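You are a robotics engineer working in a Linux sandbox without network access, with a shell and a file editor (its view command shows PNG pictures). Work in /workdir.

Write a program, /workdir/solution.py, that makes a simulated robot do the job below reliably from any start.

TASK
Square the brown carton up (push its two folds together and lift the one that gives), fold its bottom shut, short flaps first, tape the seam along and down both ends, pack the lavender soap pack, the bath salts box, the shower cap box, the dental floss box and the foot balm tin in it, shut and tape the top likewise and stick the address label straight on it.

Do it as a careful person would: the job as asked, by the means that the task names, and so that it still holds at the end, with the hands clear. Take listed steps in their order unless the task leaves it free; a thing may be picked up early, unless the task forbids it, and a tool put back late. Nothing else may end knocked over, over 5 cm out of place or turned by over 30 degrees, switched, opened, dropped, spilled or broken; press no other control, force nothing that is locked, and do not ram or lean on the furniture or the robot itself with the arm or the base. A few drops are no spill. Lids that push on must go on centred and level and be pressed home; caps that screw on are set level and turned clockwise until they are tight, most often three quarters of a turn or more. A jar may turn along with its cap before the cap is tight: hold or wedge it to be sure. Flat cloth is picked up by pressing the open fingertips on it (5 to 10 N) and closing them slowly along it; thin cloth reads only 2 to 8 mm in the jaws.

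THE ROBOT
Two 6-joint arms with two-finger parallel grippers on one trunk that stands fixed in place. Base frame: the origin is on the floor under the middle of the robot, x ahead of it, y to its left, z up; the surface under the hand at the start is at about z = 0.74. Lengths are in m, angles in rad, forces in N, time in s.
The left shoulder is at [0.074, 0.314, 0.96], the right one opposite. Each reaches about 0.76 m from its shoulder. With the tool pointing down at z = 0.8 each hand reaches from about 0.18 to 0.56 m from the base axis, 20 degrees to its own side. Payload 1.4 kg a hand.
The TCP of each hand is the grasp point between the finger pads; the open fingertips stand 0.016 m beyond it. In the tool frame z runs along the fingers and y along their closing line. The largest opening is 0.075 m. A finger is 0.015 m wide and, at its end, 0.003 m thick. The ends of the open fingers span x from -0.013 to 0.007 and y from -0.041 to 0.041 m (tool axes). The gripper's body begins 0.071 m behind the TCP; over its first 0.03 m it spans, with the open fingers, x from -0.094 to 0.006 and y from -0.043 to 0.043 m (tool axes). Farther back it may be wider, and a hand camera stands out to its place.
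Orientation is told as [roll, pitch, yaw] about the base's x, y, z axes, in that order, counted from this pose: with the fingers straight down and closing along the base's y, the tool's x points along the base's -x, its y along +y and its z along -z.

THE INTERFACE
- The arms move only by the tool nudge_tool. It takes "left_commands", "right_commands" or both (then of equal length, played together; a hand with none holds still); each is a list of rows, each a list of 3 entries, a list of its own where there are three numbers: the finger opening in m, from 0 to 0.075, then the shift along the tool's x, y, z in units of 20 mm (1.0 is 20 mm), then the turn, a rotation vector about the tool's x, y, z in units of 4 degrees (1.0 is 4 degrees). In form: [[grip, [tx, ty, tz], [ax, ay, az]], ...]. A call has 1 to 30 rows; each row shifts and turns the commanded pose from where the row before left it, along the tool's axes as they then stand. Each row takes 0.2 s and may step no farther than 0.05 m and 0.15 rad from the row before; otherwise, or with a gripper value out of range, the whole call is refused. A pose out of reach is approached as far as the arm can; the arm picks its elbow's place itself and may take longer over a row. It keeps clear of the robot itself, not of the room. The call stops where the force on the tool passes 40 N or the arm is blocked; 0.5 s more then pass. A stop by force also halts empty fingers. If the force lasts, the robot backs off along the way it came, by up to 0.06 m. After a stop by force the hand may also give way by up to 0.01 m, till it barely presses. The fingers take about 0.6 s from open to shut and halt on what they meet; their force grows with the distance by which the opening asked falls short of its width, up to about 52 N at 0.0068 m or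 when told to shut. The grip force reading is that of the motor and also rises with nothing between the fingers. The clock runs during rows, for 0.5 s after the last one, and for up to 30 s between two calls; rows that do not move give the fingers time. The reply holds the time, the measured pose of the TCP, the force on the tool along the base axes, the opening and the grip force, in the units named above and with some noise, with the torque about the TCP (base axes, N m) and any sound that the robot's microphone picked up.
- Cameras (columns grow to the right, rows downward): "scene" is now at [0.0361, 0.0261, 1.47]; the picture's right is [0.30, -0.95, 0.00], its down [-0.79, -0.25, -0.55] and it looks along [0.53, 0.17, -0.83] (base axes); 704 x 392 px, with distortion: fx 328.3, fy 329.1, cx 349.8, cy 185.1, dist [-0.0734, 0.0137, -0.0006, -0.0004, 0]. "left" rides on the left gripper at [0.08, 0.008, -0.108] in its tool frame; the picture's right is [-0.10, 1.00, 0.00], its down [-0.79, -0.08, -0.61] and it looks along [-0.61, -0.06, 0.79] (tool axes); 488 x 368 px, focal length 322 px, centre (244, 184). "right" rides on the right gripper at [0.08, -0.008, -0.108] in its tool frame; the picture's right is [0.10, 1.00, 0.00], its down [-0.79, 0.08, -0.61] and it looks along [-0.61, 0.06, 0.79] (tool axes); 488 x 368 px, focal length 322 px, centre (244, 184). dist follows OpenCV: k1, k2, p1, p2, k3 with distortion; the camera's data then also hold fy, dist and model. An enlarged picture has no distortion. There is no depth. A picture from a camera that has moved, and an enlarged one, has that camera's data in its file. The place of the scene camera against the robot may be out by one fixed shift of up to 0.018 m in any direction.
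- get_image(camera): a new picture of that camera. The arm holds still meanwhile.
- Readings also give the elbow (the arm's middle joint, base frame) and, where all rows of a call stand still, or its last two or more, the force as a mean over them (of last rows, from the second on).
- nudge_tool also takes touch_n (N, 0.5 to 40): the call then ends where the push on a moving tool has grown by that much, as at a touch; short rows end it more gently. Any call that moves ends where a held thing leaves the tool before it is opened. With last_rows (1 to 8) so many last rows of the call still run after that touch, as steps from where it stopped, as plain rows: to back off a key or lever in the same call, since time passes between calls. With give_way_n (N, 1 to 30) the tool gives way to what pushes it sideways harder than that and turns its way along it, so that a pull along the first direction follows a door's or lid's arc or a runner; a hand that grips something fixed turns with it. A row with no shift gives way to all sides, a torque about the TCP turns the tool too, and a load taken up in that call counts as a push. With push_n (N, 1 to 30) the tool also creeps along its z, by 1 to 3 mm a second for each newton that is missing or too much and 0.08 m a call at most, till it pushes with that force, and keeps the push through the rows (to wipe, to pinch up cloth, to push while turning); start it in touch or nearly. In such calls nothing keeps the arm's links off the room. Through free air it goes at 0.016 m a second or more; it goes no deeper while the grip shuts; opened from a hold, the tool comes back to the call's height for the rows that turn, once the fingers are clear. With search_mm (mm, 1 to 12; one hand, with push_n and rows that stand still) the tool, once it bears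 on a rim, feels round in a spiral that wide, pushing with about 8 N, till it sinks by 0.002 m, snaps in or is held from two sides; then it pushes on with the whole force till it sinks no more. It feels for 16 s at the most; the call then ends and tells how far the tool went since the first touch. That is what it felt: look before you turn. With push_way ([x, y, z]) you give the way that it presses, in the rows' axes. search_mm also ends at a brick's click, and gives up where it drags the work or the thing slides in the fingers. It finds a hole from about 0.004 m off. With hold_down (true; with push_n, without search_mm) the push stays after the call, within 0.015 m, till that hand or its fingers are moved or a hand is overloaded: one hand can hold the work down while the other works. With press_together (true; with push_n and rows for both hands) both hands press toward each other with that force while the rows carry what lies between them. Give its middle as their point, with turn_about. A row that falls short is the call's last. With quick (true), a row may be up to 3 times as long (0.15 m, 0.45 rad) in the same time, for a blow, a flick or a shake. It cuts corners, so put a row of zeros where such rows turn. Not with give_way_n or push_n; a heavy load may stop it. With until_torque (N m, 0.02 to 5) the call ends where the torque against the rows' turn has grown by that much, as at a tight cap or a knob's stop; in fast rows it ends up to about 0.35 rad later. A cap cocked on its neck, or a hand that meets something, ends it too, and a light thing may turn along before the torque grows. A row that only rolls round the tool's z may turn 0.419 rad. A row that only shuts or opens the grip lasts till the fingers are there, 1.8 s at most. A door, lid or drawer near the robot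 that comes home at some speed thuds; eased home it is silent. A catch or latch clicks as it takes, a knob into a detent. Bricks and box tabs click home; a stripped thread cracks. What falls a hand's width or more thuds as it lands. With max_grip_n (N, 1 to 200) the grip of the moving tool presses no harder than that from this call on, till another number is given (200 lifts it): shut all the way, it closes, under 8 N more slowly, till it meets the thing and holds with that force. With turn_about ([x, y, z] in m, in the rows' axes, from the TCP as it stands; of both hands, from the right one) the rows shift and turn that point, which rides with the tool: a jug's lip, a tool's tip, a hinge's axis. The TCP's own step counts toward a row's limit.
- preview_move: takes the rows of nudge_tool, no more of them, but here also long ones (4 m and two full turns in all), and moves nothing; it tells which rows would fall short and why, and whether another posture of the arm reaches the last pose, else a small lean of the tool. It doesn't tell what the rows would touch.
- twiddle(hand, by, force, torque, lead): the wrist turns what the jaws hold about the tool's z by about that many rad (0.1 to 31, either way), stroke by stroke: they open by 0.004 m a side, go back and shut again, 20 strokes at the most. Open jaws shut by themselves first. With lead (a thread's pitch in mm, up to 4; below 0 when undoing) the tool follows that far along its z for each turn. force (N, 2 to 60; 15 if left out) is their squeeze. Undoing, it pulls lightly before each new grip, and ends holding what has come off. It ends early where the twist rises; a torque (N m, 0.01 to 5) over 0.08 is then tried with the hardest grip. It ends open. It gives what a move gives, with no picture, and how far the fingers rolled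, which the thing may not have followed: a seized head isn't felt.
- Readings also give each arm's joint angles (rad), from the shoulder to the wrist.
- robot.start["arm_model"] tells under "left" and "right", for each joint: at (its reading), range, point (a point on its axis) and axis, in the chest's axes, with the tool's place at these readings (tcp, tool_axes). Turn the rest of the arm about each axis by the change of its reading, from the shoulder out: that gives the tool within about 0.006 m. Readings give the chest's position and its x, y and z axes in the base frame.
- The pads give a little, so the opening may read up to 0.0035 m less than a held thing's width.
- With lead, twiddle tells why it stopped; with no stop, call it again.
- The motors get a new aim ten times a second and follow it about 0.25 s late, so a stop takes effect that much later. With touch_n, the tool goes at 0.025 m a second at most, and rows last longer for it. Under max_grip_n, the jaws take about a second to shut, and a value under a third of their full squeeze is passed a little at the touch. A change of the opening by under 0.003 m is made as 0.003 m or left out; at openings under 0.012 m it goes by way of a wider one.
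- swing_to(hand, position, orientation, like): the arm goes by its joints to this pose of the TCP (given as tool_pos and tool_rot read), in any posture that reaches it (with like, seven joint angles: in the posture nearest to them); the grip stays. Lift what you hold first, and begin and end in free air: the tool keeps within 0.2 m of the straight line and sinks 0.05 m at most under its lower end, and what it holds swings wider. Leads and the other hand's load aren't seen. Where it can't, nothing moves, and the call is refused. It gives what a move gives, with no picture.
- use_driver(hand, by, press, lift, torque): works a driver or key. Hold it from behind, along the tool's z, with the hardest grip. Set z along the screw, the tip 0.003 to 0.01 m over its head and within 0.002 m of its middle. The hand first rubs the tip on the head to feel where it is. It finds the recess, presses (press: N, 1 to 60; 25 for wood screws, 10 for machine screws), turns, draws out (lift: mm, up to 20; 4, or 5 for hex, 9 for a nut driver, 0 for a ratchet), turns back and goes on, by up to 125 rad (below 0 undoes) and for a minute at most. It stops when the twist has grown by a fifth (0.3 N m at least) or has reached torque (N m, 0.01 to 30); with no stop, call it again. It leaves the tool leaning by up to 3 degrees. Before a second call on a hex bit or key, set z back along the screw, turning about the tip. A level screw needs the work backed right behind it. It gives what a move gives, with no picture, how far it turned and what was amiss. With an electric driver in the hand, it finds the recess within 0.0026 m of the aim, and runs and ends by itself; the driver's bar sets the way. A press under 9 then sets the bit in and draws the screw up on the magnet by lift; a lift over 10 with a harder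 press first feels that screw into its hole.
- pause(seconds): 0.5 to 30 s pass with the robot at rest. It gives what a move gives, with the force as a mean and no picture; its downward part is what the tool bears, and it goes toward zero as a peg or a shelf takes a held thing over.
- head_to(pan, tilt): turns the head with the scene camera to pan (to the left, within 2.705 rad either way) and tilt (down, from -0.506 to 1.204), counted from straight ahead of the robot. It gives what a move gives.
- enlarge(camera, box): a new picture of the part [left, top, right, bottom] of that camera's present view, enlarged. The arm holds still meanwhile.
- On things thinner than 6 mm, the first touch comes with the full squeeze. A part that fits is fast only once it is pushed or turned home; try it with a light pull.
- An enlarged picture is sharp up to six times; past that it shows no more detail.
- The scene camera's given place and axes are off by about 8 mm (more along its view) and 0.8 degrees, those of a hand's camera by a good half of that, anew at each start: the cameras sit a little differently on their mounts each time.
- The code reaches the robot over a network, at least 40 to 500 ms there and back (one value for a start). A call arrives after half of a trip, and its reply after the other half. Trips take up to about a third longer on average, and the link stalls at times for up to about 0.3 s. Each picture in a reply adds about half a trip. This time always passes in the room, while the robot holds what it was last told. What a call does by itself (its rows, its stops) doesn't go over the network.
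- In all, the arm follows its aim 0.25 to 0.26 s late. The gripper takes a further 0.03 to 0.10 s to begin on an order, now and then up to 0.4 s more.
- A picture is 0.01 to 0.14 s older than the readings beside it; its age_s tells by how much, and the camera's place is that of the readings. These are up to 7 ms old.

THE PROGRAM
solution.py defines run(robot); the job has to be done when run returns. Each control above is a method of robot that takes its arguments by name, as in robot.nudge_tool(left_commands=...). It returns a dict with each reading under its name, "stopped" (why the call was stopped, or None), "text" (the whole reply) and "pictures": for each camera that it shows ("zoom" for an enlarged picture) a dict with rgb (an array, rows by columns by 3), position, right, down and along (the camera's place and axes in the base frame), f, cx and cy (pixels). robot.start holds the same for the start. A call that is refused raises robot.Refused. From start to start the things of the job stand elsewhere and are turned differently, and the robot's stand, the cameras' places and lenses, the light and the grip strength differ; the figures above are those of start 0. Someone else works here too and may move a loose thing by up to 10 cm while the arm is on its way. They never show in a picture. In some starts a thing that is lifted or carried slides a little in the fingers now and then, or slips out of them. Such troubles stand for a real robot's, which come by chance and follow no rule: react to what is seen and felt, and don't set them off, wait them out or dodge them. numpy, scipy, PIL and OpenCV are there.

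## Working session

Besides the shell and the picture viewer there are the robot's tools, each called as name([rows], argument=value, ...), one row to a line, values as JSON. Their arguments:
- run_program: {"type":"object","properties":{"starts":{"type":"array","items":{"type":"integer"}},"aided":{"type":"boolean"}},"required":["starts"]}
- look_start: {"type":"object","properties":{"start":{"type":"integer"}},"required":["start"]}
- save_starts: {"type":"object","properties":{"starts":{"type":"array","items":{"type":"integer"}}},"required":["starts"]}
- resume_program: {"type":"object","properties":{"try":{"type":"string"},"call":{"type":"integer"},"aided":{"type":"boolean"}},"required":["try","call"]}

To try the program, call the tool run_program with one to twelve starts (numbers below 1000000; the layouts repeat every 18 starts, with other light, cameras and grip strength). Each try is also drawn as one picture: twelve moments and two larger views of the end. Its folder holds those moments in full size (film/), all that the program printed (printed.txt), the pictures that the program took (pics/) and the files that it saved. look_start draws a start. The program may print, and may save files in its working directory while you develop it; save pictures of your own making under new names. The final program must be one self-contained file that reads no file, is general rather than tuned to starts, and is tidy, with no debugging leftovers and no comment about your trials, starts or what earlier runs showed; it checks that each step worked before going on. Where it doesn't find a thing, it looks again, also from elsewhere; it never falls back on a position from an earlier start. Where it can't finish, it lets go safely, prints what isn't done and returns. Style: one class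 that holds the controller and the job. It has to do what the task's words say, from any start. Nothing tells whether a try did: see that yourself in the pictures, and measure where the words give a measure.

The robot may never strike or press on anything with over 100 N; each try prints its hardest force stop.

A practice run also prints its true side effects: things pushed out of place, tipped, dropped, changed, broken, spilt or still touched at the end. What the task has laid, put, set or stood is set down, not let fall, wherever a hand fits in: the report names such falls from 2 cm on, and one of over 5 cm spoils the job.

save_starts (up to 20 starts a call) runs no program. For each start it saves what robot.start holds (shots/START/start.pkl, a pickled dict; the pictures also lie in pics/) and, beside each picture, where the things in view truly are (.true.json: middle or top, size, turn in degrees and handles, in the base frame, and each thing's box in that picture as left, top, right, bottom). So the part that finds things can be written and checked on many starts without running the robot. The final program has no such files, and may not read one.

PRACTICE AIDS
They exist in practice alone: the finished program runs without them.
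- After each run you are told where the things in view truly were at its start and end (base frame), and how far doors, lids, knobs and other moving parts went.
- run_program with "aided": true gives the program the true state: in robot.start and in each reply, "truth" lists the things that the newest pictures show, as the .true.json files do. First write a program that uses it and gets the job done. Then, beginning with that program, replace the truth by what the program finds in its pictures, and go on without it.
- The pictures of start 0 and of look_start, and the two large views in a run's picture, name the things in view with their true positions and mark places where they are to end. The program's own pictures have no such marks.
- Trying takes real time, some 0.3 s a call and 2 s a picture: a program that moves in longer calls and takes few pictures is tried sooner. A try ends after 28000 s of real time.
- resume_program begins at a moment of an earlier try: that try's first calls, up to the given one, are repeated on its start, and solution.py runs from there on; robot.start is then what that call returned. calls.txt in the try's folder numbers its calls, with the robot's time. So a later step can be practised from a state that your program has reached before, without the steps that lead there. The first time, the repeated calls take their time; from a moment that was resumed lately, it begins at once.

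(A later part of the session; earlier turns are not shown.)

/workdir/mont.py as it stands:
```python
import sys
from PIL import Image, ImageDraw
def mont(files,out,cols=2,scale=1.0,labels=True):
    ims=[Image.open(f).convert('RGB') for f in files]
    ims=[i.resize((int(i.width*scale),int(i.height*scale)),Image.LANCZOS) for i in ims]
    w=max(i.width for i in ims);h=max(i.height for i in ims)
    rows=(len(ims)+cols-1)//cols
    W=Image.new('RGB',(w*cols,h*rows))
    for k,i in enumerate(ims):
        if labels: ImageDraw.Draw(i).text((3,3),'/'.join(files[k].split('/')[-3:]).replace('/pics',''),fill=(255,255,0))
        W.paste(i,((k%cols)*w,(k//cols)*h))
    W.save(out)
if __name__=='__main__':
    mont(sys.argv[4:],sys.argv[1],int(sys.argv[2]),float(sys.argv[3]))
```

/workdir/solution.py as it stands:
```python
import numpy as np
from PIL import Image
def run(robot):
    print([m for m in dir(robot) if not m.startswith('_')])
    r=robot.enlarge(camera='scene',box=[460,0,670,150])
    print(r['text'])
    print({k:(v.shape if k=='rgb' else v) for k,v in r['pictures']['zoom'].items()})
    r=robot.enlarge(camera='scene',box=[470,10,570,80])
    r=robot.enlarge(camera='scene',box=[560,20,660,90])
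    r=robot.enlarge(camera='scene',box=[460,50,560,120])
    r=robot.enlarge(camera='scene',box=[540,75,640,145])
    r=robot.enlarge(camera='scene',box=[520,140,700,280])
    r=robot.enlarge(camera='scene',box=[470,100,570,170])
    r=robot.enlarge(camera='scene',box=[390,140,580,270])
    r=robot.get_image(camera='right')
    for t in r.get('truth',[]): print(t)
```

View /workdir/v/a.png

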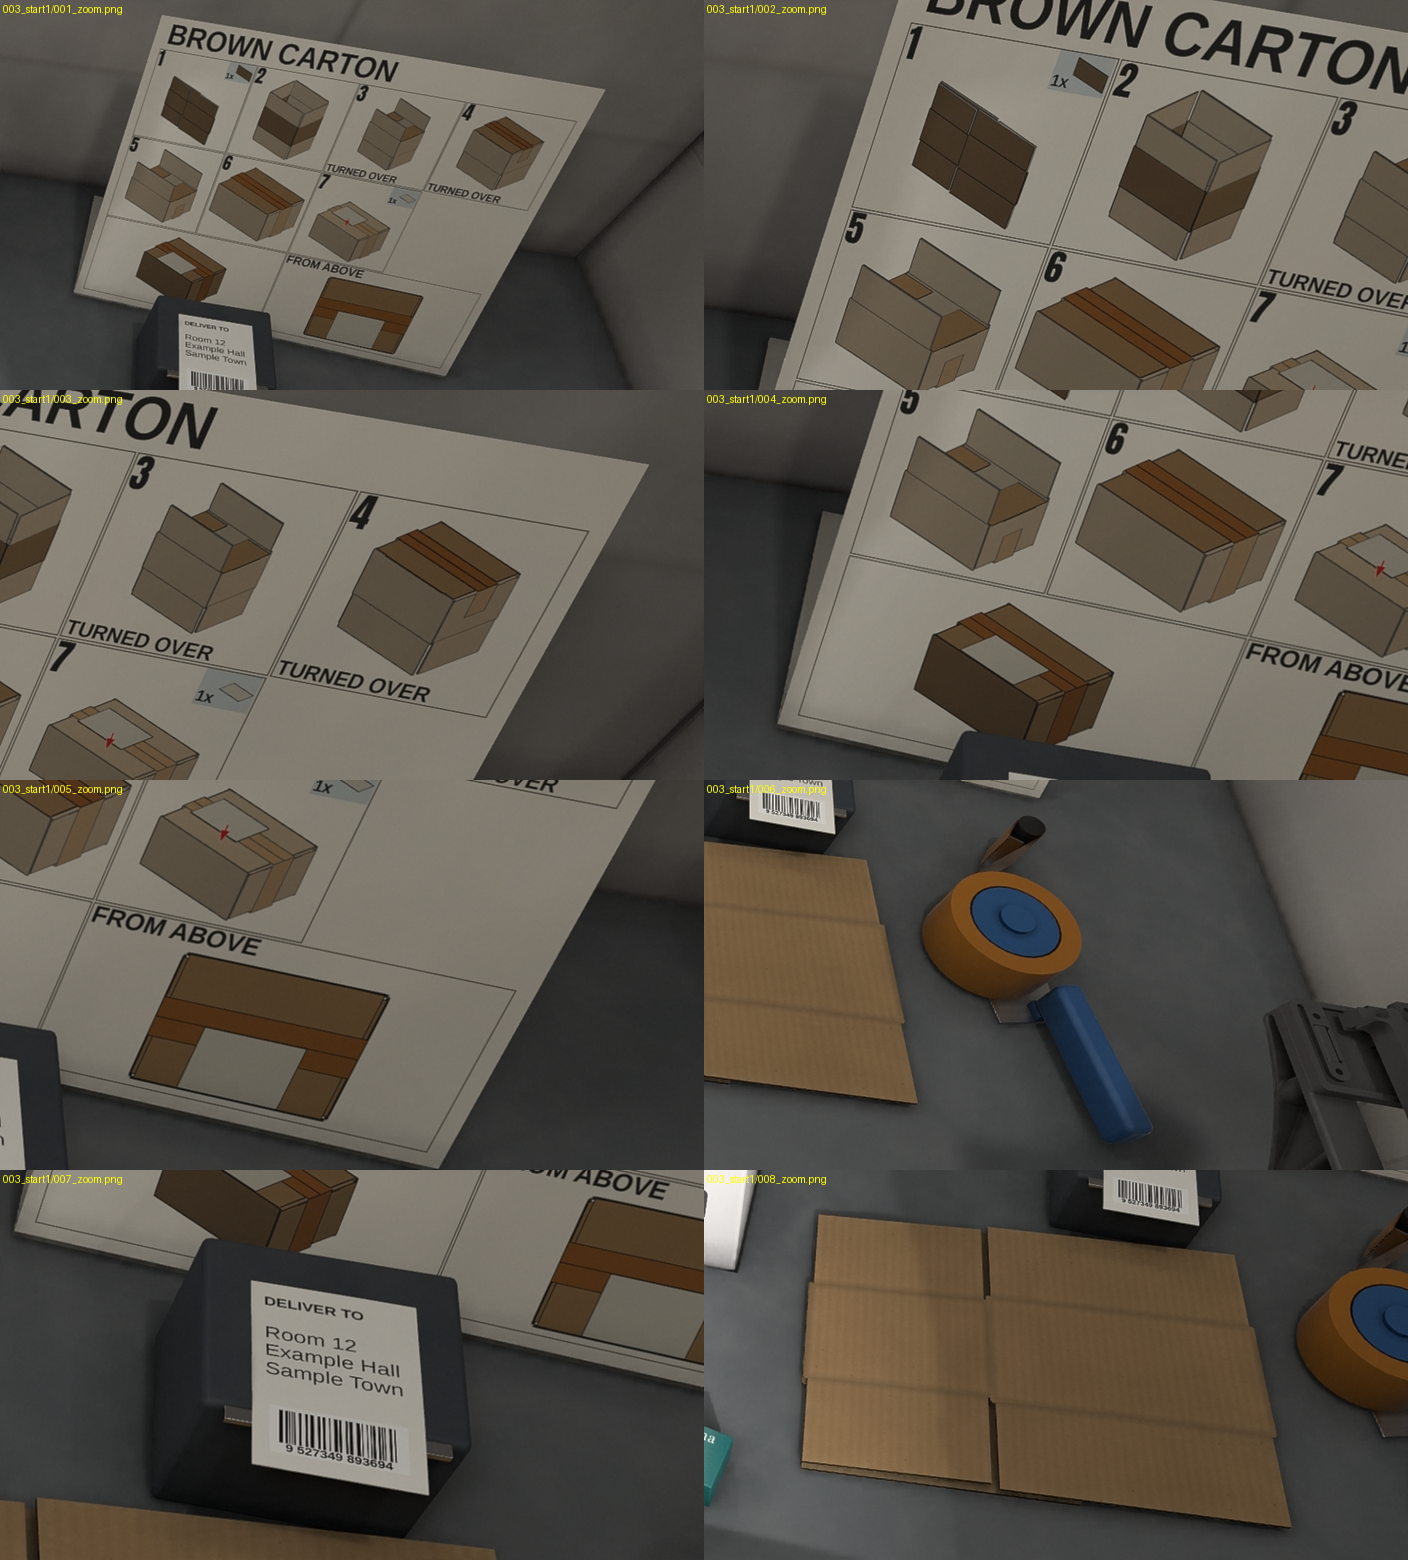

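View /workdir/runs/003_start1/film.png

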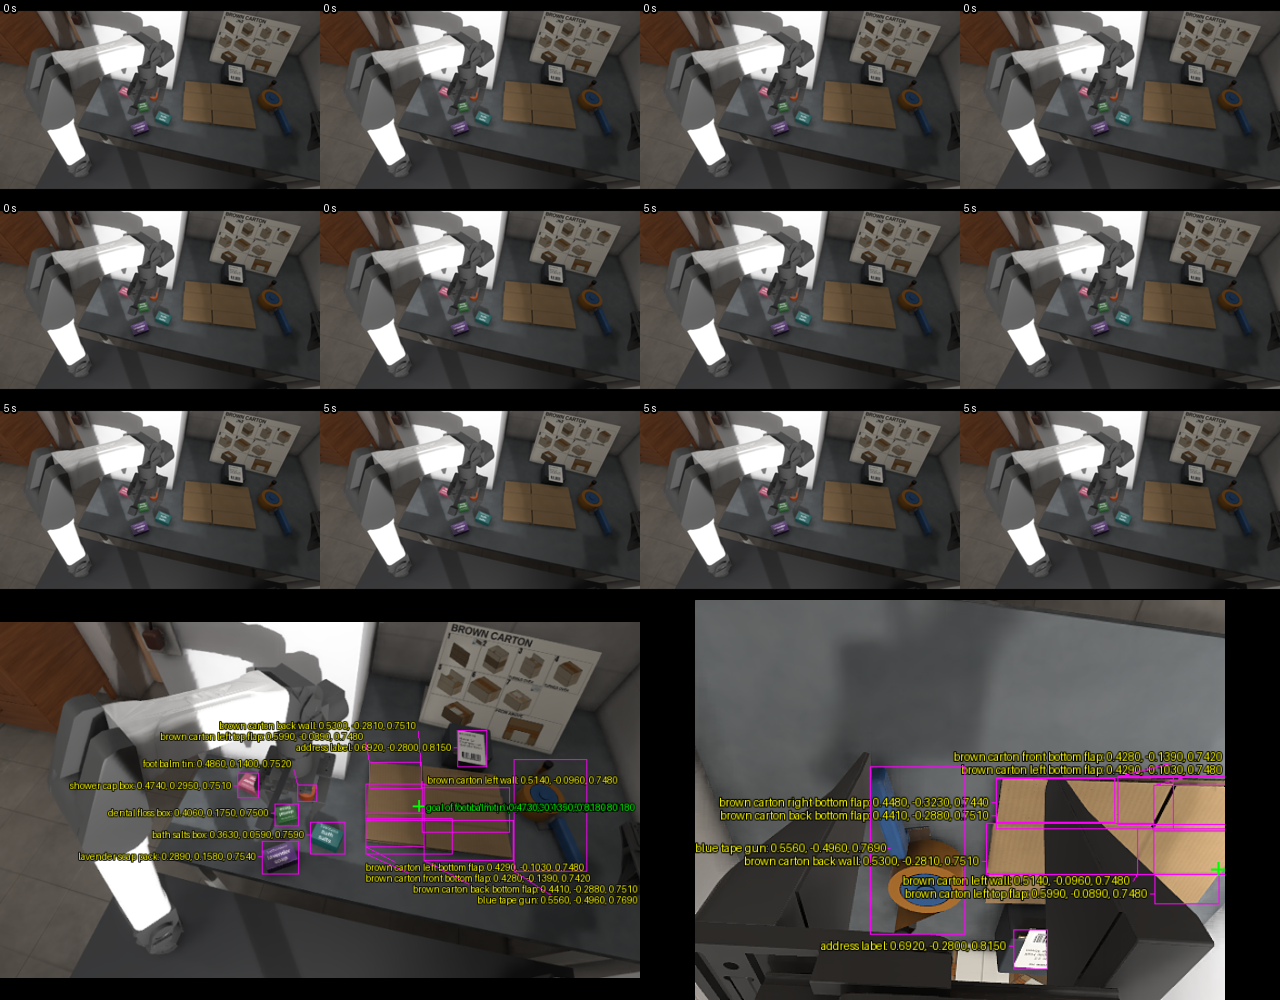

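```bash
cd /workdir; python3 - <<'E'
import pickle,numpy as np
from scipy.spatial.transform import Rotation as Ro
np.set_printoptions(precision=4,suppress=True,linewidth=150)
for s in [0,1,6]:
  d=pickle.load(open(f'shots/{s}/start.pkl','rb'))
  for h in ['left','right']:
    m=d['arm_model'][h]
    at=np.array(m['at']);P=np.array(m['point']);A=np.array(m['axis'])
    q=np.array([0,0,0,np.pi/2,np.pi/2,np.pi/2,0])
    R=np.eye(3);t=np.zeros(3)
    print(s,h)
    for i in range(7):
        if i==2: continue
        print('  ',i,R@P[i]+t,R@A[i])
        Ri=Ro.from_rotvec(A[i]/np.linalg.norm(A[i])*(q[i]-at[i])).as_matrix()
        t=t+R@(P[i]-Ri@P[i]);R=R@Ri
    print('  tcp',R@m['tcp']+t,(R@np.array(m['tool_axes']).T).T.ravel())
E
```

```text
0 left
   0 [ 0.06    0.3    -0.0409] [ 0.  0. -1.]
   1 [0.08 0.3  0.  ] [-0.      1.0001  0.    ]
   3 [0.08   0.2999 0.264 ] [-0.      1.0001  0.    ]
   4 [0.3249 0.3    0.324 ] [-0.      1.0001  0.    ]
   5 [0.3645 0.3    0.25  ] [1. 0. 0.]
   6 [0.325  0.3    0.2147] [0.     0.0001 1.    ]
  tcp [0.281  0.3    0.0837] [-1.     -0.      0.0001 -0.      1.     -0.     -0.     -0.0001 -1.    ]
0 right
   0 [ 0.06   -0.3    -0.0409] [0. 0. 1.]
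   1 [ 0.08 -0.3   0.  ] [-0.  1.  0.]
   3 [ 0.08  -0.3    0.264] [-0.  1.  0.]
   4 [ 0.325 -0.3    0.324] [-0.  1.  0.]
   5 [ 0.3645 -0.3     0.25  ] [-1.      0.      0.0001]
   6 [ 0.3251 -0.3     0.2146] [-0. -0. -1.]
  tcp [ 0.2811 -0.3001  0.0837] [-1.      0.      0.     -0.      1.     -0.0001 -0.     -0.     -1.    ]
1 left
   0 [ 0.06    0.3    -0.0409] [ 0.  0. -1.]
   1 [0.08 0.3  0.  ] [0. 1. 0.]
   3 [0.08  0.3   0.264] [ 0.  1. -0.]
   4 [0.325 0.3   0.324] [ 0.  1. -0.]
   5 [0.3645 0.3    0.25  ] [ 1.     -0.0001  0.    ]
   6 [0.325  0.3    0.2147] [-0.0001 -0.      1.    ]
  tcp [0.281  0.3    0.0837] [-1.      0.0001 -0.0001  0.0001  1.      0.0001  0.0001  0.     -1.    ]
1 right
   0 [ 0.06   -0.3    -0.0409] [0. 0. 1.]
   1 [ 0.08 -0.3  -0.  ] [-0.0001  1.      0.    ]
   3 [ 0.08  -0.3    0.264] [-0.0001  1.      0.    ]
   4 [ 0.325  -0.3     0.3241] [-0.0001  1.      0.    ]
   5 [ 0.3645 -0.2999  0.25  ] [-1.0001 -0.0001 -0.0001]
   6 [ 0.325  -0.3     0.2148] [ 0.0001 -0.0001 -1.    ]
  tcp [ 0.281  -0.2999  0.0837] [-1.     -0.0002 -0.     -0.0001  1.     -0.0001  0.0001 -0.0001 -1.    ]
6 left
   0 [ 0.06    0.3    -0.0409] [ 0.  0. -1.]
   1 [0.08 0.3  0.  ] [-0.0001  1.      0.    ]
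   3 [0.08   0.2999 0.264 ] [-0.0001  1.     -0.    ]
   4 [0.3249 0.3    0.324 ] [-0.0001  1.     -0.    ]
   5 [0.3645 0.3    0.25  ] [1.0001 0.0001 0.0001]
   6 [0.325  0.3    0.2147] [-0.0001  0.      1.    ]
  tcp [0.281  0.3    0.0837] [-1.     -0.0001 -0.0002 -0.0001  1.     -0.      0.0001 -0.     -1.    ]
6 right
   0 [ 0.06   -0.3    -0.0409] [0. 0. 1.]
   1 [ 0.08   -0.2999  0.    ] [-0.  1.  0.]
   3 [ 0.0799 -0.2999  0.264 ] [-0.  1. -0.]
   4 [ 0.3249 -0.3     0.324 ] [-0.  1.  0.]
   5 [ 0.3644 -0.3     0.25  ] [-1.     -0.     -0.0001]
   6 [ 0.325  -0.3     0.2147] [ 0.0001 -0.0001 -1.    ]
  tcp [ 0.281  -0.3     0.0837] [-1.      0.     -0.0002 -0.      1.     -0.      0.0001 -0.0001 -1.    ]
```

```bash
cd /workdir; cat > lib.py <<'E'
import numpy as np, cv2, json, pickle
from scipy.spatial.transform import Rotation as Ro, Slerp
np.set_printoptions(precision=4,suppress=True,linewidth=170)
R0=np.diag([-1.,1.,-1.])
A=lambda *a: np.array(a,float)
def rpy2R(r): return Ro.from_euler('xyz',r).as_matrix()@R0
def R2rpy(R): return Ro.from_matrix(R@R0).as_euler('xyz')
def rot(ax,a): ax=np.asarray(ax,float); return Ro.from_rotvec(ax/np.linalg.norm(ax)*a).as_matrix()
def rv(R): return Ro.from_matrix(R).as_rotvec()
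def unit(v): v=np.asarray(v,float); return v/np.linalg.norm(v)
X,Y,Z=np.eye(3)
D=np.pi/180
def frame(z,x=None,y=None):
    z=unit(z)
    if x is not None:
        x=unit(np.asarray(x,float)-z*np.dot(x,z)); y=np.cross(z,x)
    else:
        y=unit(np.asarray(y,float)-z*np.dot(y,z)); x=np.cross(y,z)
    return np.column_stack([x,y,z])
SG={'left':1,'right':-1}
LO=A(-2.583,-1.536,0.035,-1.536,0.035,-2.059); HI=A(3.019,2.059,3.054,1.536,3.107,2.059)
L2=0.264; L3=np.hypot(.245,.06); B3=np.arctan2(.06,.245)
def fk(h,q,full=False):
    s=SG[h]; q=np.asarray(q,float)
    if len(q)==7: q=np.delete(q,2)
    P=[A(.06,.3*s,.96),A(.08,.3*s,.96),A(.08,.3*s,1.224),A(.325,.3*s,1.284),A(.325,.3*s,1.21),A(.325,.3*s,1.1747)]
    AX=[-s*Z,Y,Y,Y,s*X,s*Z]
    dq=q-A(0,0,np.pi/2,np.pi/2,np.pi/2,0)
    R=np.eye(3);t=np.zeros(3);pts=[];axs=[]
    for p,a,d in zip(P,AX,dq):
        pts.append(R@p+t);axs.append(R@a)
        Ri=rot(a,d); t=t+R@(p-Ri@p);R=R@Ri
    tcp=R@A(.281,.3*s,1.0437)+t
    return (tcp,R@R0,pts,axs) if full else (tcp,R@R0)
def ik(h,p,R):
    """joint angles (6) and least margin to a limit (rad; negative if unreachable)"""
    s=SG[h]
    w=p-R@A(.044,0,.1663)
    d=w-A(.06,.3*s,.96)
    az=np.arctan2(d[1],d[0])
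    M=rot(Z,-az)@R@R0
    # M = Ry(pitch) Rx(b) Rz(c)
    pitch,b,c=Ro.from_matrix(M).as_euler('YXZ')
    r=np.hypot(d[0],d[1])-.02+.074*np.sin(pitch); z=d[2]+.074*np.cos(pitch)
    L=np.hypot(r,z)
    cs=(L*L-L2*L2-L3*L3)/(2*L2*L3)
    over=0
    if abs(cs)>1: over=abs(cs)-1; cs=np.sign(cs)
    e=np.arccos(cs)
    q2=np.arctan2(r,z)-np.arctan2(L3*np.sin(e),L2+L3*np.cos(e))
    q3=e+B3
    q4=pitch-q2-(q3-np.pi/2)+np.pi/2
    q4=(q4+np.pi)%(2*np.pi)-np.pi
    q=A(-s*az,q2,q3,q4,np.pi/2+s*b,s*c)
    m=min((q-LO).min(),(HI-q).min(),e-0.15)
    if over: m=-over-0.15
    return q,m
E
python3 - <<'E'
import sys; sys.path.insert(0,'/workdir')
from lib import *
for s in [0,1,6]:
  d=pickle.load(open(f'/workdir/shots/{s}/start.pkl','rb'))
  for h in ['left','right']:
    q=d[h+'_joint angles'];p,R=fk(h,q)
    print(p-d[h+'_tool_pos'],rv(R.T@rpy2R(d[h+'_tool_rot'])),ik(h,p,R)[0]-np.delete(q,2))
rng=np.random.default_rng(0)
for i in range(5):
    q=A(0,.5,1.5,.5,1.57,0)+rng.uniform(-.8,.8,6)
    for h in SG: print(np.abs(ik(h,*fk(h,q))[0]-q).max())
E
```

```text
[-0.0001  0.0001 -0.0006] [-0.0013 -0.0028 -0.0009] [ 0.  0. -0.  0.  0.  0.]
[ 0.0001 -0.0004  0.0002] [-0.0006 -0.0004 -0.0001] [ 0. -0. -0.  0.  0.  0.]
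[-0.     -0.0003 -0.0001] [-0.0005  0.0001 -0.    ] [-0.  0.  0.  0.  0.  0.]
[-0.0004 -0.0001  0.0001] [ 0.0002 -0.0009 -0.002 ] [-0. -0.  0.  0.  0. -0.]
[ 0.0002  0.0001 -0.    ] [ 0.0013 -0.0003 -0.002 ] [ 0.  0. -0.  0.  0.  0.]
[ 0.0001 -0.     -0.0003] [-0.0005 -0.001  -0.001 ] [-0.  0. -0.  0. -0. -0.]
2.3314683517128287e-15
2.3314683517128287e-15
4.440892098500626e-16
4.440892098500626e-16
1.7763568394002505e-15
1.7763568394002505e-15
1.7763568394002505e-15
1.7763568394002505e-15
1.3322676295501878e-15
1.3322676295501878e-15
```

```bash
cd /workdir; cat > dev.py <<'E'
import time
class Dev:
    def __init__(s,robot):
        s.robot=robot; s.r=robot.start; s.cmd={}; s.g={}
        for h in SG:
            s.cmd[h]=s.pose(h); s.g[h]=s.r[h+'_grip_width']
    def pose(s,h): return np.array(s.r[h+'_tool_pos']),rpy2R(s.r[h+'_tool_rot'])
    def rows(s,h,path):
        p,R=s.cmd[h];out=[]
        for (p1,R1,g) in path:
            out.append([float(g),[float(v) for v in R.T@(p1-p)/.02],[float(v) for v in rv(R.T@R1)/(4*D)]])
            p,R=p1,R1
        return out
    def line(s,h,p1=None,R1=None,g=None,n=None,step=.03,astep=.12):
        p,R=s.cmd[h]
        p1=p if p1 is None else np.array(p1,float);R1=R if R1 is None else R1;g=s.g[h] if g is None else g
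        w=rv(R.T@R1)
        n=n or max(1,int(np.ceil(max(np.linalg.norm(p1-p)/step,np.linalg.norm(w)/astep))))
        return [(p+(p1-p)*k/n,R@Ro.from_rotvec(w*k/n).as_matrix(),g) for k in range(1,n+1)]
    def play(s,paths,**kw):
        n=max(len(v) for v in paths.values())
        paths={h:v+[v[-1]]*(n-len(v)) for h,v in paths.items()}
        for i in range(0,n,30):
            a={h+'_commands':s.rows(h,v[i:i+30]) for h,v in paths.items()}
            s.r=s.robot.nudge_tool(**a,**kw)
            for h,v in paths.items():
                e=v[min(i+29,n-1)]; s.cmd[h]=(e[0],e[1]); s.g[h]=e[2]
            if s.r['stopped']:
                print('STOPPED',s.r['stopped']); break
        return s.r
    def go(s,h,p=None,R=None,g=None,n=None,step=.03,**kw):
        return s.play({h:s.line(h,p,R,g,n,step)},**kw)
    def err(s,h,tag=''):
        p,R=s.pose(h);pc,Rc=s.cmd[h]
        print(tag,h,'t',s.r['clock'],'p',p,'err mm',np.round((p-pc)*1e3,1),'deg',np.round(rv(R@Rc.T)/D,1),'F',s.r[h+'_force'],'g',s.r[h+'_grip_width'],s.r[h+'_finger_force'])
def down(yaw=0,pitch=0,roll=0): return rpy2R([roll*D,pitch*D,yaw*D])
E
cat > e.py <<'E'
def run(robot):
    s=Dev(robot);h='right'
    t=time.time()
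    r=s.go(h,A(.30,-.47,.96),down());print(r['text']);print(r.keys());print(time.time()-t)
    s.err(h)
    for k in range(4):
        s.go(h,n=1);s.err(h,'zero')
    for k in range(4):
        s.go(h,s.cmd[h][0]+A(.002,0,0));s.err(h,'+2x')
    for k in range(4):
        s.go(h,s.cmd[h][0]+A(0,0,.002));s.err(h,'+2z')
    for k in range(4):
        s.go(h,s.cmd[h][0]+A(0,0.002,0));s.err(h,'+2y')
    for k in range(3):
        s.go(h,A(.30,-.47,.96)+A(.1,0.05,-.05),down());s.err(h,'b')
        s.go(h,A(.30,-.47,.96),down());s.err(h,'a')
    print(time.time()-t)
    views=[(A(.42,-.5,.93),down(0,20)),(A(.52,-.47,.90),down(10,25)),(A(.52,-.36,.88),down(-50,10)),(A(.5,-.40,.85),down(-70,0)),(A(.45,-.5,.86),down(10,0))]
    for p,R in views:
        print(ik(h,p,R))
        s.go(h,p,R);s.err(h,'view')
        r=robot.get_image(camera='right')
    print(time.time()-t)
    s.go(h,A(.35,-.3,.95),down(0));
    r=robot.preview_move(right_commands=[[.075,[-20,0,0],[0,0,0]]]);print(r['text'])
    s.go(h,A(.35,-.2,.95),down(90,0));robot.enlarge(camera='scene',box=[400,60,700,330])
    s.go(h,A(.35,-.2,.95),down(90,0,-60),g=0);robot.enlarge(camera='scene',box=[400,60,700,330]);s.err(h)
    robot.get_image(camera='right')
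    s.go(h,A(.38,-.1,.95),down(90,-60,0),g=0.075);robot.enlarge(camera='scene',box=[400,60,700,330]);s.err(h)
    s.go(h,A(.38,-.1,.95),down(90,-60,0)@rot(Z,90*D),g=0.075);robot.enlarge(camera='scene',box=[400,60,700,330]);s.err(h)
E
cat > mk.sh <<'E'
#!/bin/bash
cat /workdir/lib.py /workdir/dev.py "$@" > /workdir/solution.py; python3 -m py_compile /workdir/solution.py
E
chmod +x mk.sh; ./mk.sh e.py
```

```text
(no output)
```

run_program(starts=[1], aided=true)

```text
start 1: the program ran to its end; ended at 62 s after 44 calls; force stops 0; side effects: none; picture: runs/004_start1/film.png
truly, at the start (base frame, m): brown carton middle [0.517, -0.131, 0.742], turned -85.0 degrees; lavender soap pack middle [0.289, 0.158, 0.754], turned -56.0 degrees; brown carton inside top [0.473, -0.135, 0.818], turned -85.0 degrees; bath salts box middle [0.363, 0.059, 0.759], turned -101.0 degrees; shower cap box middle [0.474, 0.295, 0.751], turned 76.0 degrees; dental floss box middle [0.406, 0.175, 0.75], turned 119.0 degrees; foot balm tin middle [0.486, 0.14, 0.752], turned 167.0 degrees; address label middle [0.692, -0.28, 0.815], turned -90.0 degrees; brown carton left bottom flap middle [0.429, -0.103, 0.748], turned to 0.0 degrees (shut 90.0, open 0.0); brown carton right bottom flap middle [0.448, -0.323, 0.744], turned to -0.0 degrees (shut 90.0, open 0.0); brown carton front bottom flap middle [0.428, -0.139, 0.742], turned to 0.0 degrees (shut 90.0, open 0.0); brown carton back bottom flap middle [0.441, -0.288, 0.751], turned to 0.0 degrees (shut 90.0, open 0.0); brown carton left wall middle [0.514, -0.096, 0.748], turned to 2.0 degrees (shut 90.0, open 0.0); blue tape gun middle [0.556, -0.496, 0.769], turned 14.0 degrees; brown carton left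 top flap middle [0.599, -0.089, 0.748], turned to 0.0 degrees (shut 90.0, open 0.0); brown carton back wall middle [0.53, -0.281, 0.751], turned to 178.0 degrees (shut 90.0, open 0.0)
truly, at the end (base frame, m): brown carton middle [0.517, -0.131, 0.742], turned -85.0 degrees; lavender soap pack middle [0.289, 0.158, 0.754], turned -56.0 degrees; brown carton inside top [0.473, -0.135, 0.818], turned -85.0 degrees; bath salts box middle [0.363, 0.059, 0.759], turned -101.0 degrees; shower cap box middle [0.474, 0.295, 0.751], turned 76.0 degrees; dental floss box middle [0.406, 0.175, 0.75], turned 119.0 degrees; foot balm tin middle [0.486, 0.14, 0.752], turned 167.0 degrees; address label middle [0.692, -0.28, 0.815], turned -90.0 degrees; brown carton left bottom flap middle [0.429, -0.103, 0.748], turned to 0.0 degrees (shut 90.0, open 0.0); brown carton front bottom flap middle [0.428, -0.139, 0.742], turned to 0.0 degrees (shut 90.0, open 0.0); brown carton left wall middle [0.514, -0.096, 0.748], turned to 2.0 degrees (shut 90.0, open 0.0); brown carton back bottom flap middle [0.441, -0.288, 0.751], turned to 0.0 degrees (shut 90.0, open 0.0); brown carton back wall middle [0.53, -0.281, 0.751], turned to 178.0 degrees (shut 90.0, open 0.0); brown carton left top flap middle [0.599, -0.089, 0.748], turned to 0.0 degrees (shut 90.0, open 0.0); brown carton front top flap middle [0.605, -0.124, 0.742], turned to 0.0 degrees (shut 90.0, open 0.0); brown carton back top flap middle [0.618, -0.273, 0.751], turned to 0.0 degrees (shut 90.0, open 0.0)
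truly, parts that move: brown carton left bottom flap turns from 90 (shut) to 0 (open) degrees: 0 at the start, 0 to 0 on the way, 0 at the end; brown carton right bottom flap turns from 90 (shut) to 0 (open) degrees: -0 at the start, -0 to -0 on the way, -0 at the end; brown carton front bottom flap turns from 90 (shut) to 0 (open) degrees: 0 at the start, 0 to 0 on the way, 0 at the end; brown carton back bottom flap turns from 90 (shut) to 0 (open) degrees: 0 at the start, 0 to 0 on the way, 0 at the end; brown carton left wall turns from 90 (shut) to 0 (open) degrees: 2 at the start, 2 to 2 on the way, 2 at the end; brown carton left top flap turns from 90 (shut) to 0 (open) degrees: 0 at the start, 0 to 0 on the way, 0 at the end; brown carton back wall turns from 90 (shut) to 0 (open) degrees: 178 at the start, 178 to 178 on the way, 178 at the end; brown carton back top flap turns from 90 (shut) to 0 (open) degrees: 0 at the start, 0 to 0 on the way, 0 at the end
t 20.1 p [ 0.3944 -0.4211  0.9134] err mm [-5.6 -1.1  3.4] deg [-0.   0.1 -0. ] F [-7.6, 1.5, -1.7] g 0.075 0.1
a right t 22.0 p [ 0.3022 -0.4714  0.9598] err mm [ 2.2 -1.4 -0.2] deg [-0.3  0.  -0.1] F [3.8, -1.5, 0.4] g 0.075 0.0
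b right t 23.9 p [ 0.3955 -0.42    0.9154] err mm [-4.5  0.   5.4] deg [-0.   0.2 -0. ] F [-2.4, 0.0, 0.9] g 0.075 0.1
a right t 25.8 p [ 0.3064 -0.4719  0.9595] err mm [ 6.4 -1.9 -0.5] deg [-0.2  0.  -0.1] F [4.7, -1.6, 1.6] g 0.075 0.0
b right t 27.7 p [ 0.3968 -0.4214  0.9118] err mm [-3.2 -1.4  1.8] deg [-0.   0.1 -0. ] F [-7.3, 0.7, -1.0] g 0.075 0.1
a right t 29.6 p [ 0.3048 -0.4713  0.9577] err mm [ 4.8 -1.3 -2.3] deg [-0.3  0.  -0.1] F [4.1, -1.7, 0.4] g 0.075 0.0
22.937427282333374
(array([-0.4115,  1.2249,  0.2402,  1.9985,  1.708 , -0.3892]), np.float64(-0.2987192464077352))
view right t 31.0 p [ 0.3665 -0.4893  0.9447] err mm [-53.5  10.7  14.7] deg [ 0.  -9.5  0.1] F [-6.6, 1.6, -1.3] g 0.075 0.0
(array([-0.2594,  1.34  ,  0.2402,  1.9617,  1.7494, -0.3976]), np.float64(-0.9727858796623717))
view right t 32.7 p [ 0.3699 -0.4871  0.9432] err mm [-150.1  -17.1   43.2] deg [  1.3 -14.2  -9.5] F [-5.3, 2.3, -1.4] g 0.075 0.1
(array([-0.2239,  1.2856,  0.2402,  1.7554,  1.4657,  0.6414]), np.float64(-0.26704756840029964))
view right t 36.0 p [ 0.3927 -0.3807  0.9205] err mm [-127.3  -20.7   40.5] deg [  0.7 -12.7  -9.2] F [4.5, -2.9, 0.6] g 0.075 0.1
(array([-0.3012,  0.8986,  1.0479,  1.1951,  1.5708,  0.9206]), np.float64(0.34094593935697004))
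view right t 38.2 p [ 0.376  -0.4115  0.8874] err mm [-124.   -11.5   37.4] deg [  1.7 -12.9  -8.5] F [0.2, 0.8, 0.3] g 0.075 0.1
(array([-0.4178,  0.8797,  1.0424,  1.2195,  1.5708, -0.5923]), np.float64(0.31649023871383575))
view right t 42.0 p [ 0.3109 -0.5044  0.8797] err mm [-139.1   -4.4   19.7] deg [  1.  -13.2  -9.7] F [3.4, -1.2, 0.3] g 0.075 0.0
33.87435007095337
right hand would fall short: row 1 (row 1: joint 4 at its end (1 is at the shoulder); short by 0.111 m and 0.0 rad; no clear posture reaches the last pose from here; it does with the tool turned by [-0.087, -0.524, -0.017] rad about the base axes)
 right t 52.6 p [ 0.2396 -0.1899  0.9584] err mm [-110.4   10.1    8.4] deg [ 1.8 -8.5 -9.7] F [1.5, -1.2, 1.1] g 0.0 41.3
 right t 57.2 p [ 0.2811 -0.1001  0.9618] err mm [-98.9  -0.1  11.8] deg [ 0.6 -8.4 -9.4] F [-2.6, -0.3, -0.5] g 0.075 0.0
 right t 61.4 p [ 0.2861 -0.0962  0.969 ] err mm [-93.9   3.8  19. ] deg [  1.2 -10.   -8.9] F [-1.2, -0.3, 1.3] g 0.075 0.1
```

```bash
cd /workdir; head -c 4500 runs/004_start1/printed.txt; ls runs/004_start1/pics/*.png;  python3 mont.py v/a.png 3 0.8 runs/004_start1/pics/0[0-9][1-9]_*.png runs/004_start1/pics/0[1-9]0_*.png
```

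```text
clock: 1.1
left_tool_pos: [0.312, 0.1204, 0.9568]
left_tool_rot: [-0.014, -0.007, 0.0]
left_force: [0.2, -0.3, 0.0]
left_moment: [-0.02, 0.01, 0.01]
left_grip_width: 0.075
left_finger_force: 0.0
left_joint angles: [0.541, 0.274, 0.0, 1.604, 1.25, 1.562, 0.541]
left_elbow: [0.1379, 0.2531, 1.2141]
right_tool_pos: [0.2967, -0.4707, 0.9615]
right_tool_rot: [-0.002, 0.005, 0.0]
right_force: [-3.4, 0.6, -1.7]
right_moment: [-0.01, 0.02, -0.01]
right_grip_width: 0.075
right_finger_force: 0.1
right_joint angles: [-0.545, 0.22, 0.0, 1.655, 1.271, 1.574, -0.545]
right_elbow: [0.126, -0.3399, 1.2181]
right joints allow a turn about the tool's z of: [2.793, -1.571]
chest position: [-0.0001, -0.0, 0.9598]
chest axes: [[1.0, 0.0, 0.0], [0.0, 1.0, 0.0], [0.0, 0.0, 1.0]]
head pan, tilt: [0.227, 0.984]
dict_keys(['stopped', 'text', 'clock', 'left_tool_pos', 'left_tool_rot', 'left_force', 'left_moment', 'left_grip_width', 'left_finger_force', 'left_joint angles', 'left_elbow', 'right_tool_pos', 'right_tool_rot', 'right_force', 'right_moment', 'right_grip_width', 'right_finger_force', 'right_joint angles', 'right_elbow', "right joints allow a turn about the tool's z of", 'chest position', 'chest axes', 'head pan, tilt', 'truth', 'pictures'])
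0.9459693431854248
 right t 1.1 p [ 0.2967 -0.4707  0.9615] err mm [-3.3 -0.7  1.5] deg [-0.1  0.3  0. ] F [-3.4, 0.6, -1.7] g 0.075 0.1
zero right t 2.2 p [ 0.2968 -0.4708  0.9615] err mm [-3.2 -0.8  1.5] deg [-0.1  0.3  0. ] F [-1.4, 0.7, -1.8] g 0.075 0.0
zero right t 3.3 p [ 0.2969 -0.4708  0.9615] err mm [-3.1 -0.8  1.5] deg [-0.1  0.3  0. ] F [-2.5, 0.6, 0.1] g 0.075 0.1
zero right t 4.4 p [ 0.2969 -0.4708  0.9615] err mm [-3.1 -0.8  1.5] deg [-0.1  0.3  0. ] F [-1.9, 0.2, -0.2] g 0.075 0.1
zero right t 5.4 p [ 0.297  -0.4708  0.9615] err mm [-3.  -0.8  1.5] deg [-0.1  0.3  0. ] F [-1.9, 0.4, -0.3] g 0.075 0.1
+2x right t 6.5 p [ 0.2983 -0.4711  0.9603] err mm [-3.7 -1.1  0.3] deg [-0.1  0.2 -0.1] F [1.2, 0.1, 0.3] g 0.075 0.1
+2x right t 7.6 p [ 0.2996 -0.4711  0.9611] err mm [-4.4 -1.1  1.1] deg [-0.2  0.1  0. ] F [-2.2, 0.4, -0.4] g 0.075 0.1
+2x right t 8.7 p [ 0.3014 -0.4707  0.961 ] err mm [-4.6 -0.7  1. ] deg [-0.2  0.1  0. ] F [-3.4, 2.1, -1.4] g 0.075 0.2
+2x right t 9.7 p [ 0.3047 -0.4715  0.9611] err mm [-3.3 -1.5  1.1] deg [-0.3 -0.1 -0. ] F [-3.1, 1.6, -1.5] g 0.075 0.0
+2z right t 10.8 p [ 0.3064 -0.4711  0.9624] err mm [-1.6 -1.1  0.4] deg [-0.4 -0.2 -0. ] F [-3.0, 1.5, -0.8] g 0.075 0.2
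+2z right t 11.9 p [ 0.3066 -0.4714  0.9634] err mm [-1.4 -1.4 -0.6] deg [-0.4 -0.3 -0. ] F [-2.6, 1.5, -1.1] g 0.075 0.2
+2z right t 13.0 p [ 0.3069 -0.4717  0.9655] err mm [-1.1 -1.7 -0.5] deg [-0.4 -0.3 -0. ] F [-3.0, 0.9, -1.3] g 0.075 0.1
+2z right t 14.1 p [ 0.3075 -0.4716  0.9679] err mm [-0.5 -1.6 -0.1] deg [-0.5 -0.4 -0. ] F [-2.2, 0.8, -1.4] g 0.075 0.1
+2y right t 15.2 p [ 0.3081 -0.4708  0.9683] err mm [ 0.1 -2.8  0.3] deg [-0.5 -0.5 -0. ] F [-0.1, -0.3, 0.1] g 0.075 0.0
+2y right t 16.2 p [ 0.3088 -0.4696  0.9683] err mm [ 0.8 -3.6  0.3] deg [-0.5 -0.4 -0. ] F [1.3, -1.3, 0.6] g 0.075 0.1
+2y right t 17.3 p [ 0.3094 -0.468   0.9685] err mm [ 1.4 -4.   0.5] deg [-0.5 -0.4  0.1] F [1.2, -1.4, 1.0] g 0.075 0.0
+2y right t 18.4 p [ 0.3098 -0.4662  0.9682] err mm [ 1.8 -4.2  0.2] deg [-0.4 -0.3  0.1] F [1.7, -2.3, 0.7] g 0.075 0.1
b right t 20.1 p [ 0.3944 -0.4211  0.9134] err mm [-5.6 -1.1  3.4] deg [-0.   0.1 -0. ] F [-7.6, 1.5, -1.7] g 0.075 0.1
a right t 22.0 p [ 0.3022 -0.4714  0.9598] err mm [ 2.2 -1.4 -0.2] deg [-0.3  0.  -0.1] F [3.8, -1.5, 0.4] g 0.075 0.0
b right t 23.9 p [ 0.3955 -0.42    0.9154] err mm [-4.5  0.   5.4] deg [-0.   0.2 -0. ] F [-2.4, 0.0, 0.9] g 0.075 0.1
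a right t 25.8 p [ 0.3064 -0.4719  0.9595] err mm [ 6.4 -1.9 -0.5] deg [-0.2  0.  -0.1] F [4.7, -1.6, 1.6] g 0.075 0.0
b right t 27.7 p [ 0.3968 -0.4214  0.9118] err mm [-3.2 -1.4  1.8] deg [-0.   0.1 -0. ] F [-7.3, 0.7, -1.0] g 0.075 0.1
a right t 29.6 p [ 0.3048 -0.4713  0.9577] err mm [ 4.8 -1.3 -2.3] deg [-0.3  0.  -0.1] F [4.1, -1.7, 0.4] g 0.075 0.0
22.937427282333374
(array([-0.4115,  1.2249,  0.2402,  1.9985,  1.708 , -0.3892]), np.float64(-0.2987192464077352))
view right t 31.0 p [ 0.3665 -0.4893  0.9447] err mm [-53.5  10.7  14.7] deg [ 0.  -9.5  0.1] F [-6.6, 1.6, -1.3] g 0.075 0.0
(array([-0.2594,  1.34  ,  0.2402,  1.9617,  1.7494, -0.3976]), np.float64(-0.9727858796623717))
view right t 32.7 p [ 0.3699 -0.4871  0.9432] err mm [-150.1  -17.1   43.2] deg [  1.3 -14.2  -9.5] F [-5.3, 2.3, -1.4] g runs/004_start1/pics/000_left.png
runs/004_start1/pics/000_right.png
runs/004_start1/pics/000_scene.png
runs/004_start1/pics/030_right.png
runs/004_start1/pics/033_right.png
runs/004_start1/pics/035_right.png
runs/004_start1/pics/038_right.png
runs/004_start1/pics/040_right.png
runs/004_start1/pics/045_zoom.png
runs/004_start1/pics/048_zoom.png
runs/004_start1/pics/049_right.png
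runs/004_start1/pics/051_zoom.png
runs/004_start1/pics/054_zoom.png
```

View /workdir/v/a.png

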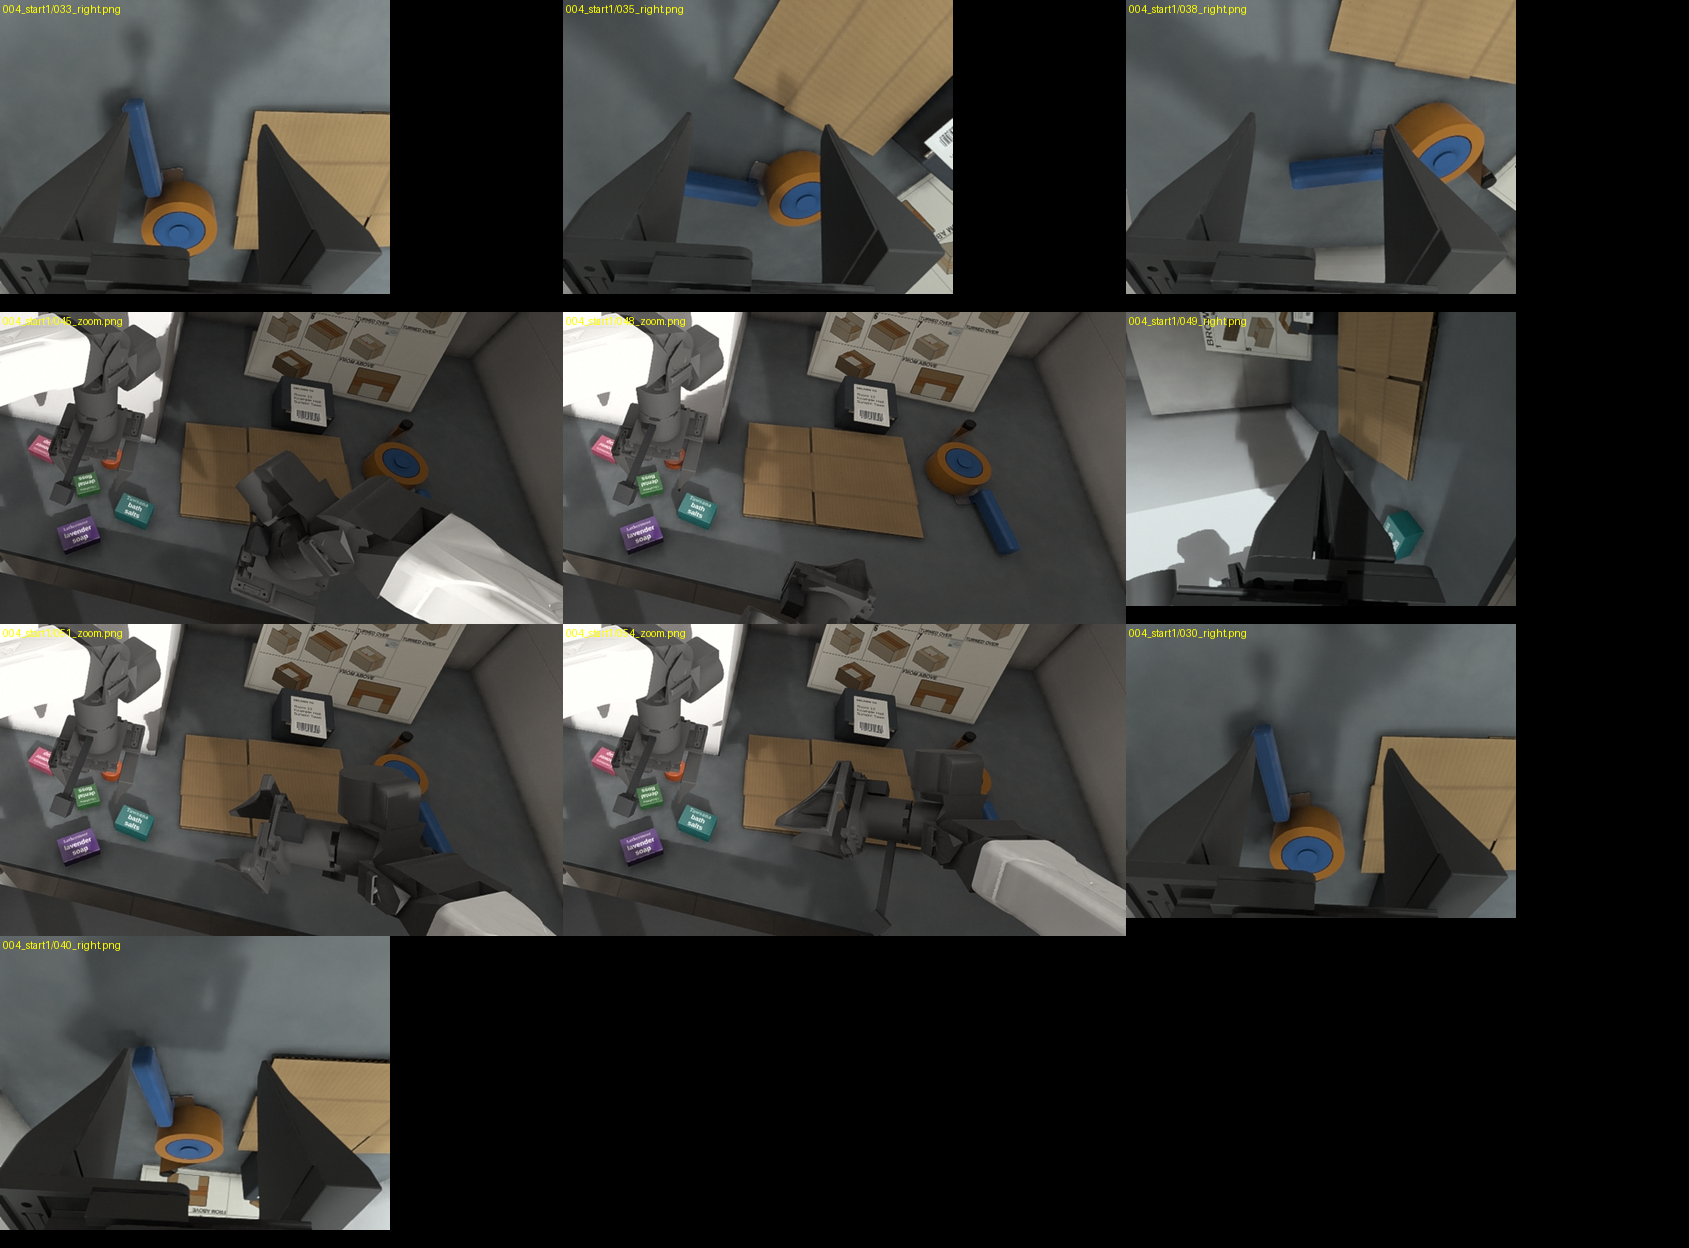

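```bash
cd /workdir; cat >> dev.py <<'E'
def camT(h):
    s=SG[h]
    return A(.08,.008*s,-.108), np.column_stack([unit([-.10*s,.995,0]),unit([-.7886,-.079*s,-.61]),unit([-.607,-.061*s,.7923])])
def lookpose(h,target,d,dist,px=(244,90),prefer=None):
    c,C=camT(h); ray=unit(C@A((px[0]-244)/321.6,(px[1]-184)/321.6,1)); d=unit(d)
    Rb=Ro.align_vectors([d],[ray])[0].as_matrix(); best=None
    for a in np.arange(0,360,5)*D:
        R=rot(d,a)@Rb; p=np.array(target)-d*dist-R@c
        m=ik(h,p,R)[1]
        if p[2]<.81: m-=1
        if best is None or m>best[0]: best=(m,p,R)
    return best
def azel(az,el): return A(np.cos(el*D)*np.cos(az*D),np.cos(el*D)*np.sin(az*D),-np.sin(el*D))
def proj(pic,P):
    P=np.asarray(P,float)-pic['position']; z=P@pic['along']
    x=P@pic['right']/z; y=P@pic['down']/z
    if 'dist' in pic:
        k1,k2,p1,p2,k3=pic['dist']; r2=x*x+y*y; f=1+k1*r2+k2*r2*r2+k3*r2**3
        x,y=x*f+2*p1*x*y+p2*(r2+2*x*x),y*f+p1*(r2+2*y*y)+2*p2*x*y
    return np.stack([pic['cx']+pic['f']*x,pic['cy']+pic.get('fy',pic['f'])*y],-1)
def swing(s,h,p,R):
    q,m=ik(h,p,R)
    s.r=s.robot.swing_to(hand=h,position=[float(v) for v in p],orientation=[float(v) for v in R2rpy(R)],like=[float(v) for v in np.insert(q,2,0)])
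    s.cmd[h]=(np.array(p),R)
    if s.r['stopped']: print('STOPPED swing',s.r['stopped'])
Dev.swing=swing
E
cat > e.py <<'E'
def run(robot):
    s=Dev(robot);h='right'
    G=A(.62,-.49,.77)
    for az,el,dist in [(-15,55,.3),(-60,60,.25),(-80,75,.25),(30,60,.27),(50,75,.25),(-50,40,.27),(-20,75,.22)]:
        m,p,R=lookpose(h,G,azel(az,el),dist)
        print(az,el,m,p,R2rpy(R)/D)
        if m<0.03: continue
        try: s.swing(h,p,R)
        except robot.Refused as e: print(e); continue
        s.err(h)
        robot.enlarge(camera='right',box=[124,0,364,180])
    s.swing(h,A(.25,-.5,.95),down())
    robot.head_to(pan=-.7,tilt=.75)
    r=robot.get_image(camera='scene')
    u=proj(r['pictures']['scene'],G)
    robot.enlarge(camera='scene',box=[int(u[0]-60),int(u[1]-40),int(u[0]+60),int(u[1]+40)])
    robot.enlarge(camera='scene',box=[int(u[0]-100),int(u[1]-40),int(u[0]+100),int(u[1]+90)])
E
./mk.sh e.py; python3 - <<'E'
exec(open('/workdir/solution.py').read())
G=A(.62,-.49,.77)
for az,el,dist in [(-15,55,.3),(-60,60,.25),(-80,75,.25),(30,60,.27),(50,75,.25),(-50,40,.27),(-20,75,.22)]:
    m,p,R=lookpose('right',G,azel(az,el),dist);print(az,el,m,p,R2rpy(R)/D)
E
```

```text
-15 55 0.9402090601826205 [ 0.54   -0.4323  0.9132] [-35.9597   8.206   49.4855]
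-60 60 0.6167495359689039 [ 0.5806 -0.4698  0.8873] [  19.7231    0.2045 -104.2153]
-80 75 0.30833785960616766 [ 0.6064 -0.4259  0.8769] [-3.0092 36.1742 97.217 ]
30 60 0.5888162243322927 [ 0.564  -0.4918  0.9034] [-21.7206  -1.9743  68.4604]
50 75 0.2782451269944999 [ 0.5952 -0.479   0.8924] [-12.0979   9.5705  88.094 ]
-50 40 1.0160705961507563 [ 0.5514 -0.4339  0.8843] [ 24.8206 -21.2583 -83.6187]
-20 75 0.4940216790950882 [ 0.5981 -0.4465  0.8539] [-18.1807  24.1679  78.281 ]
```

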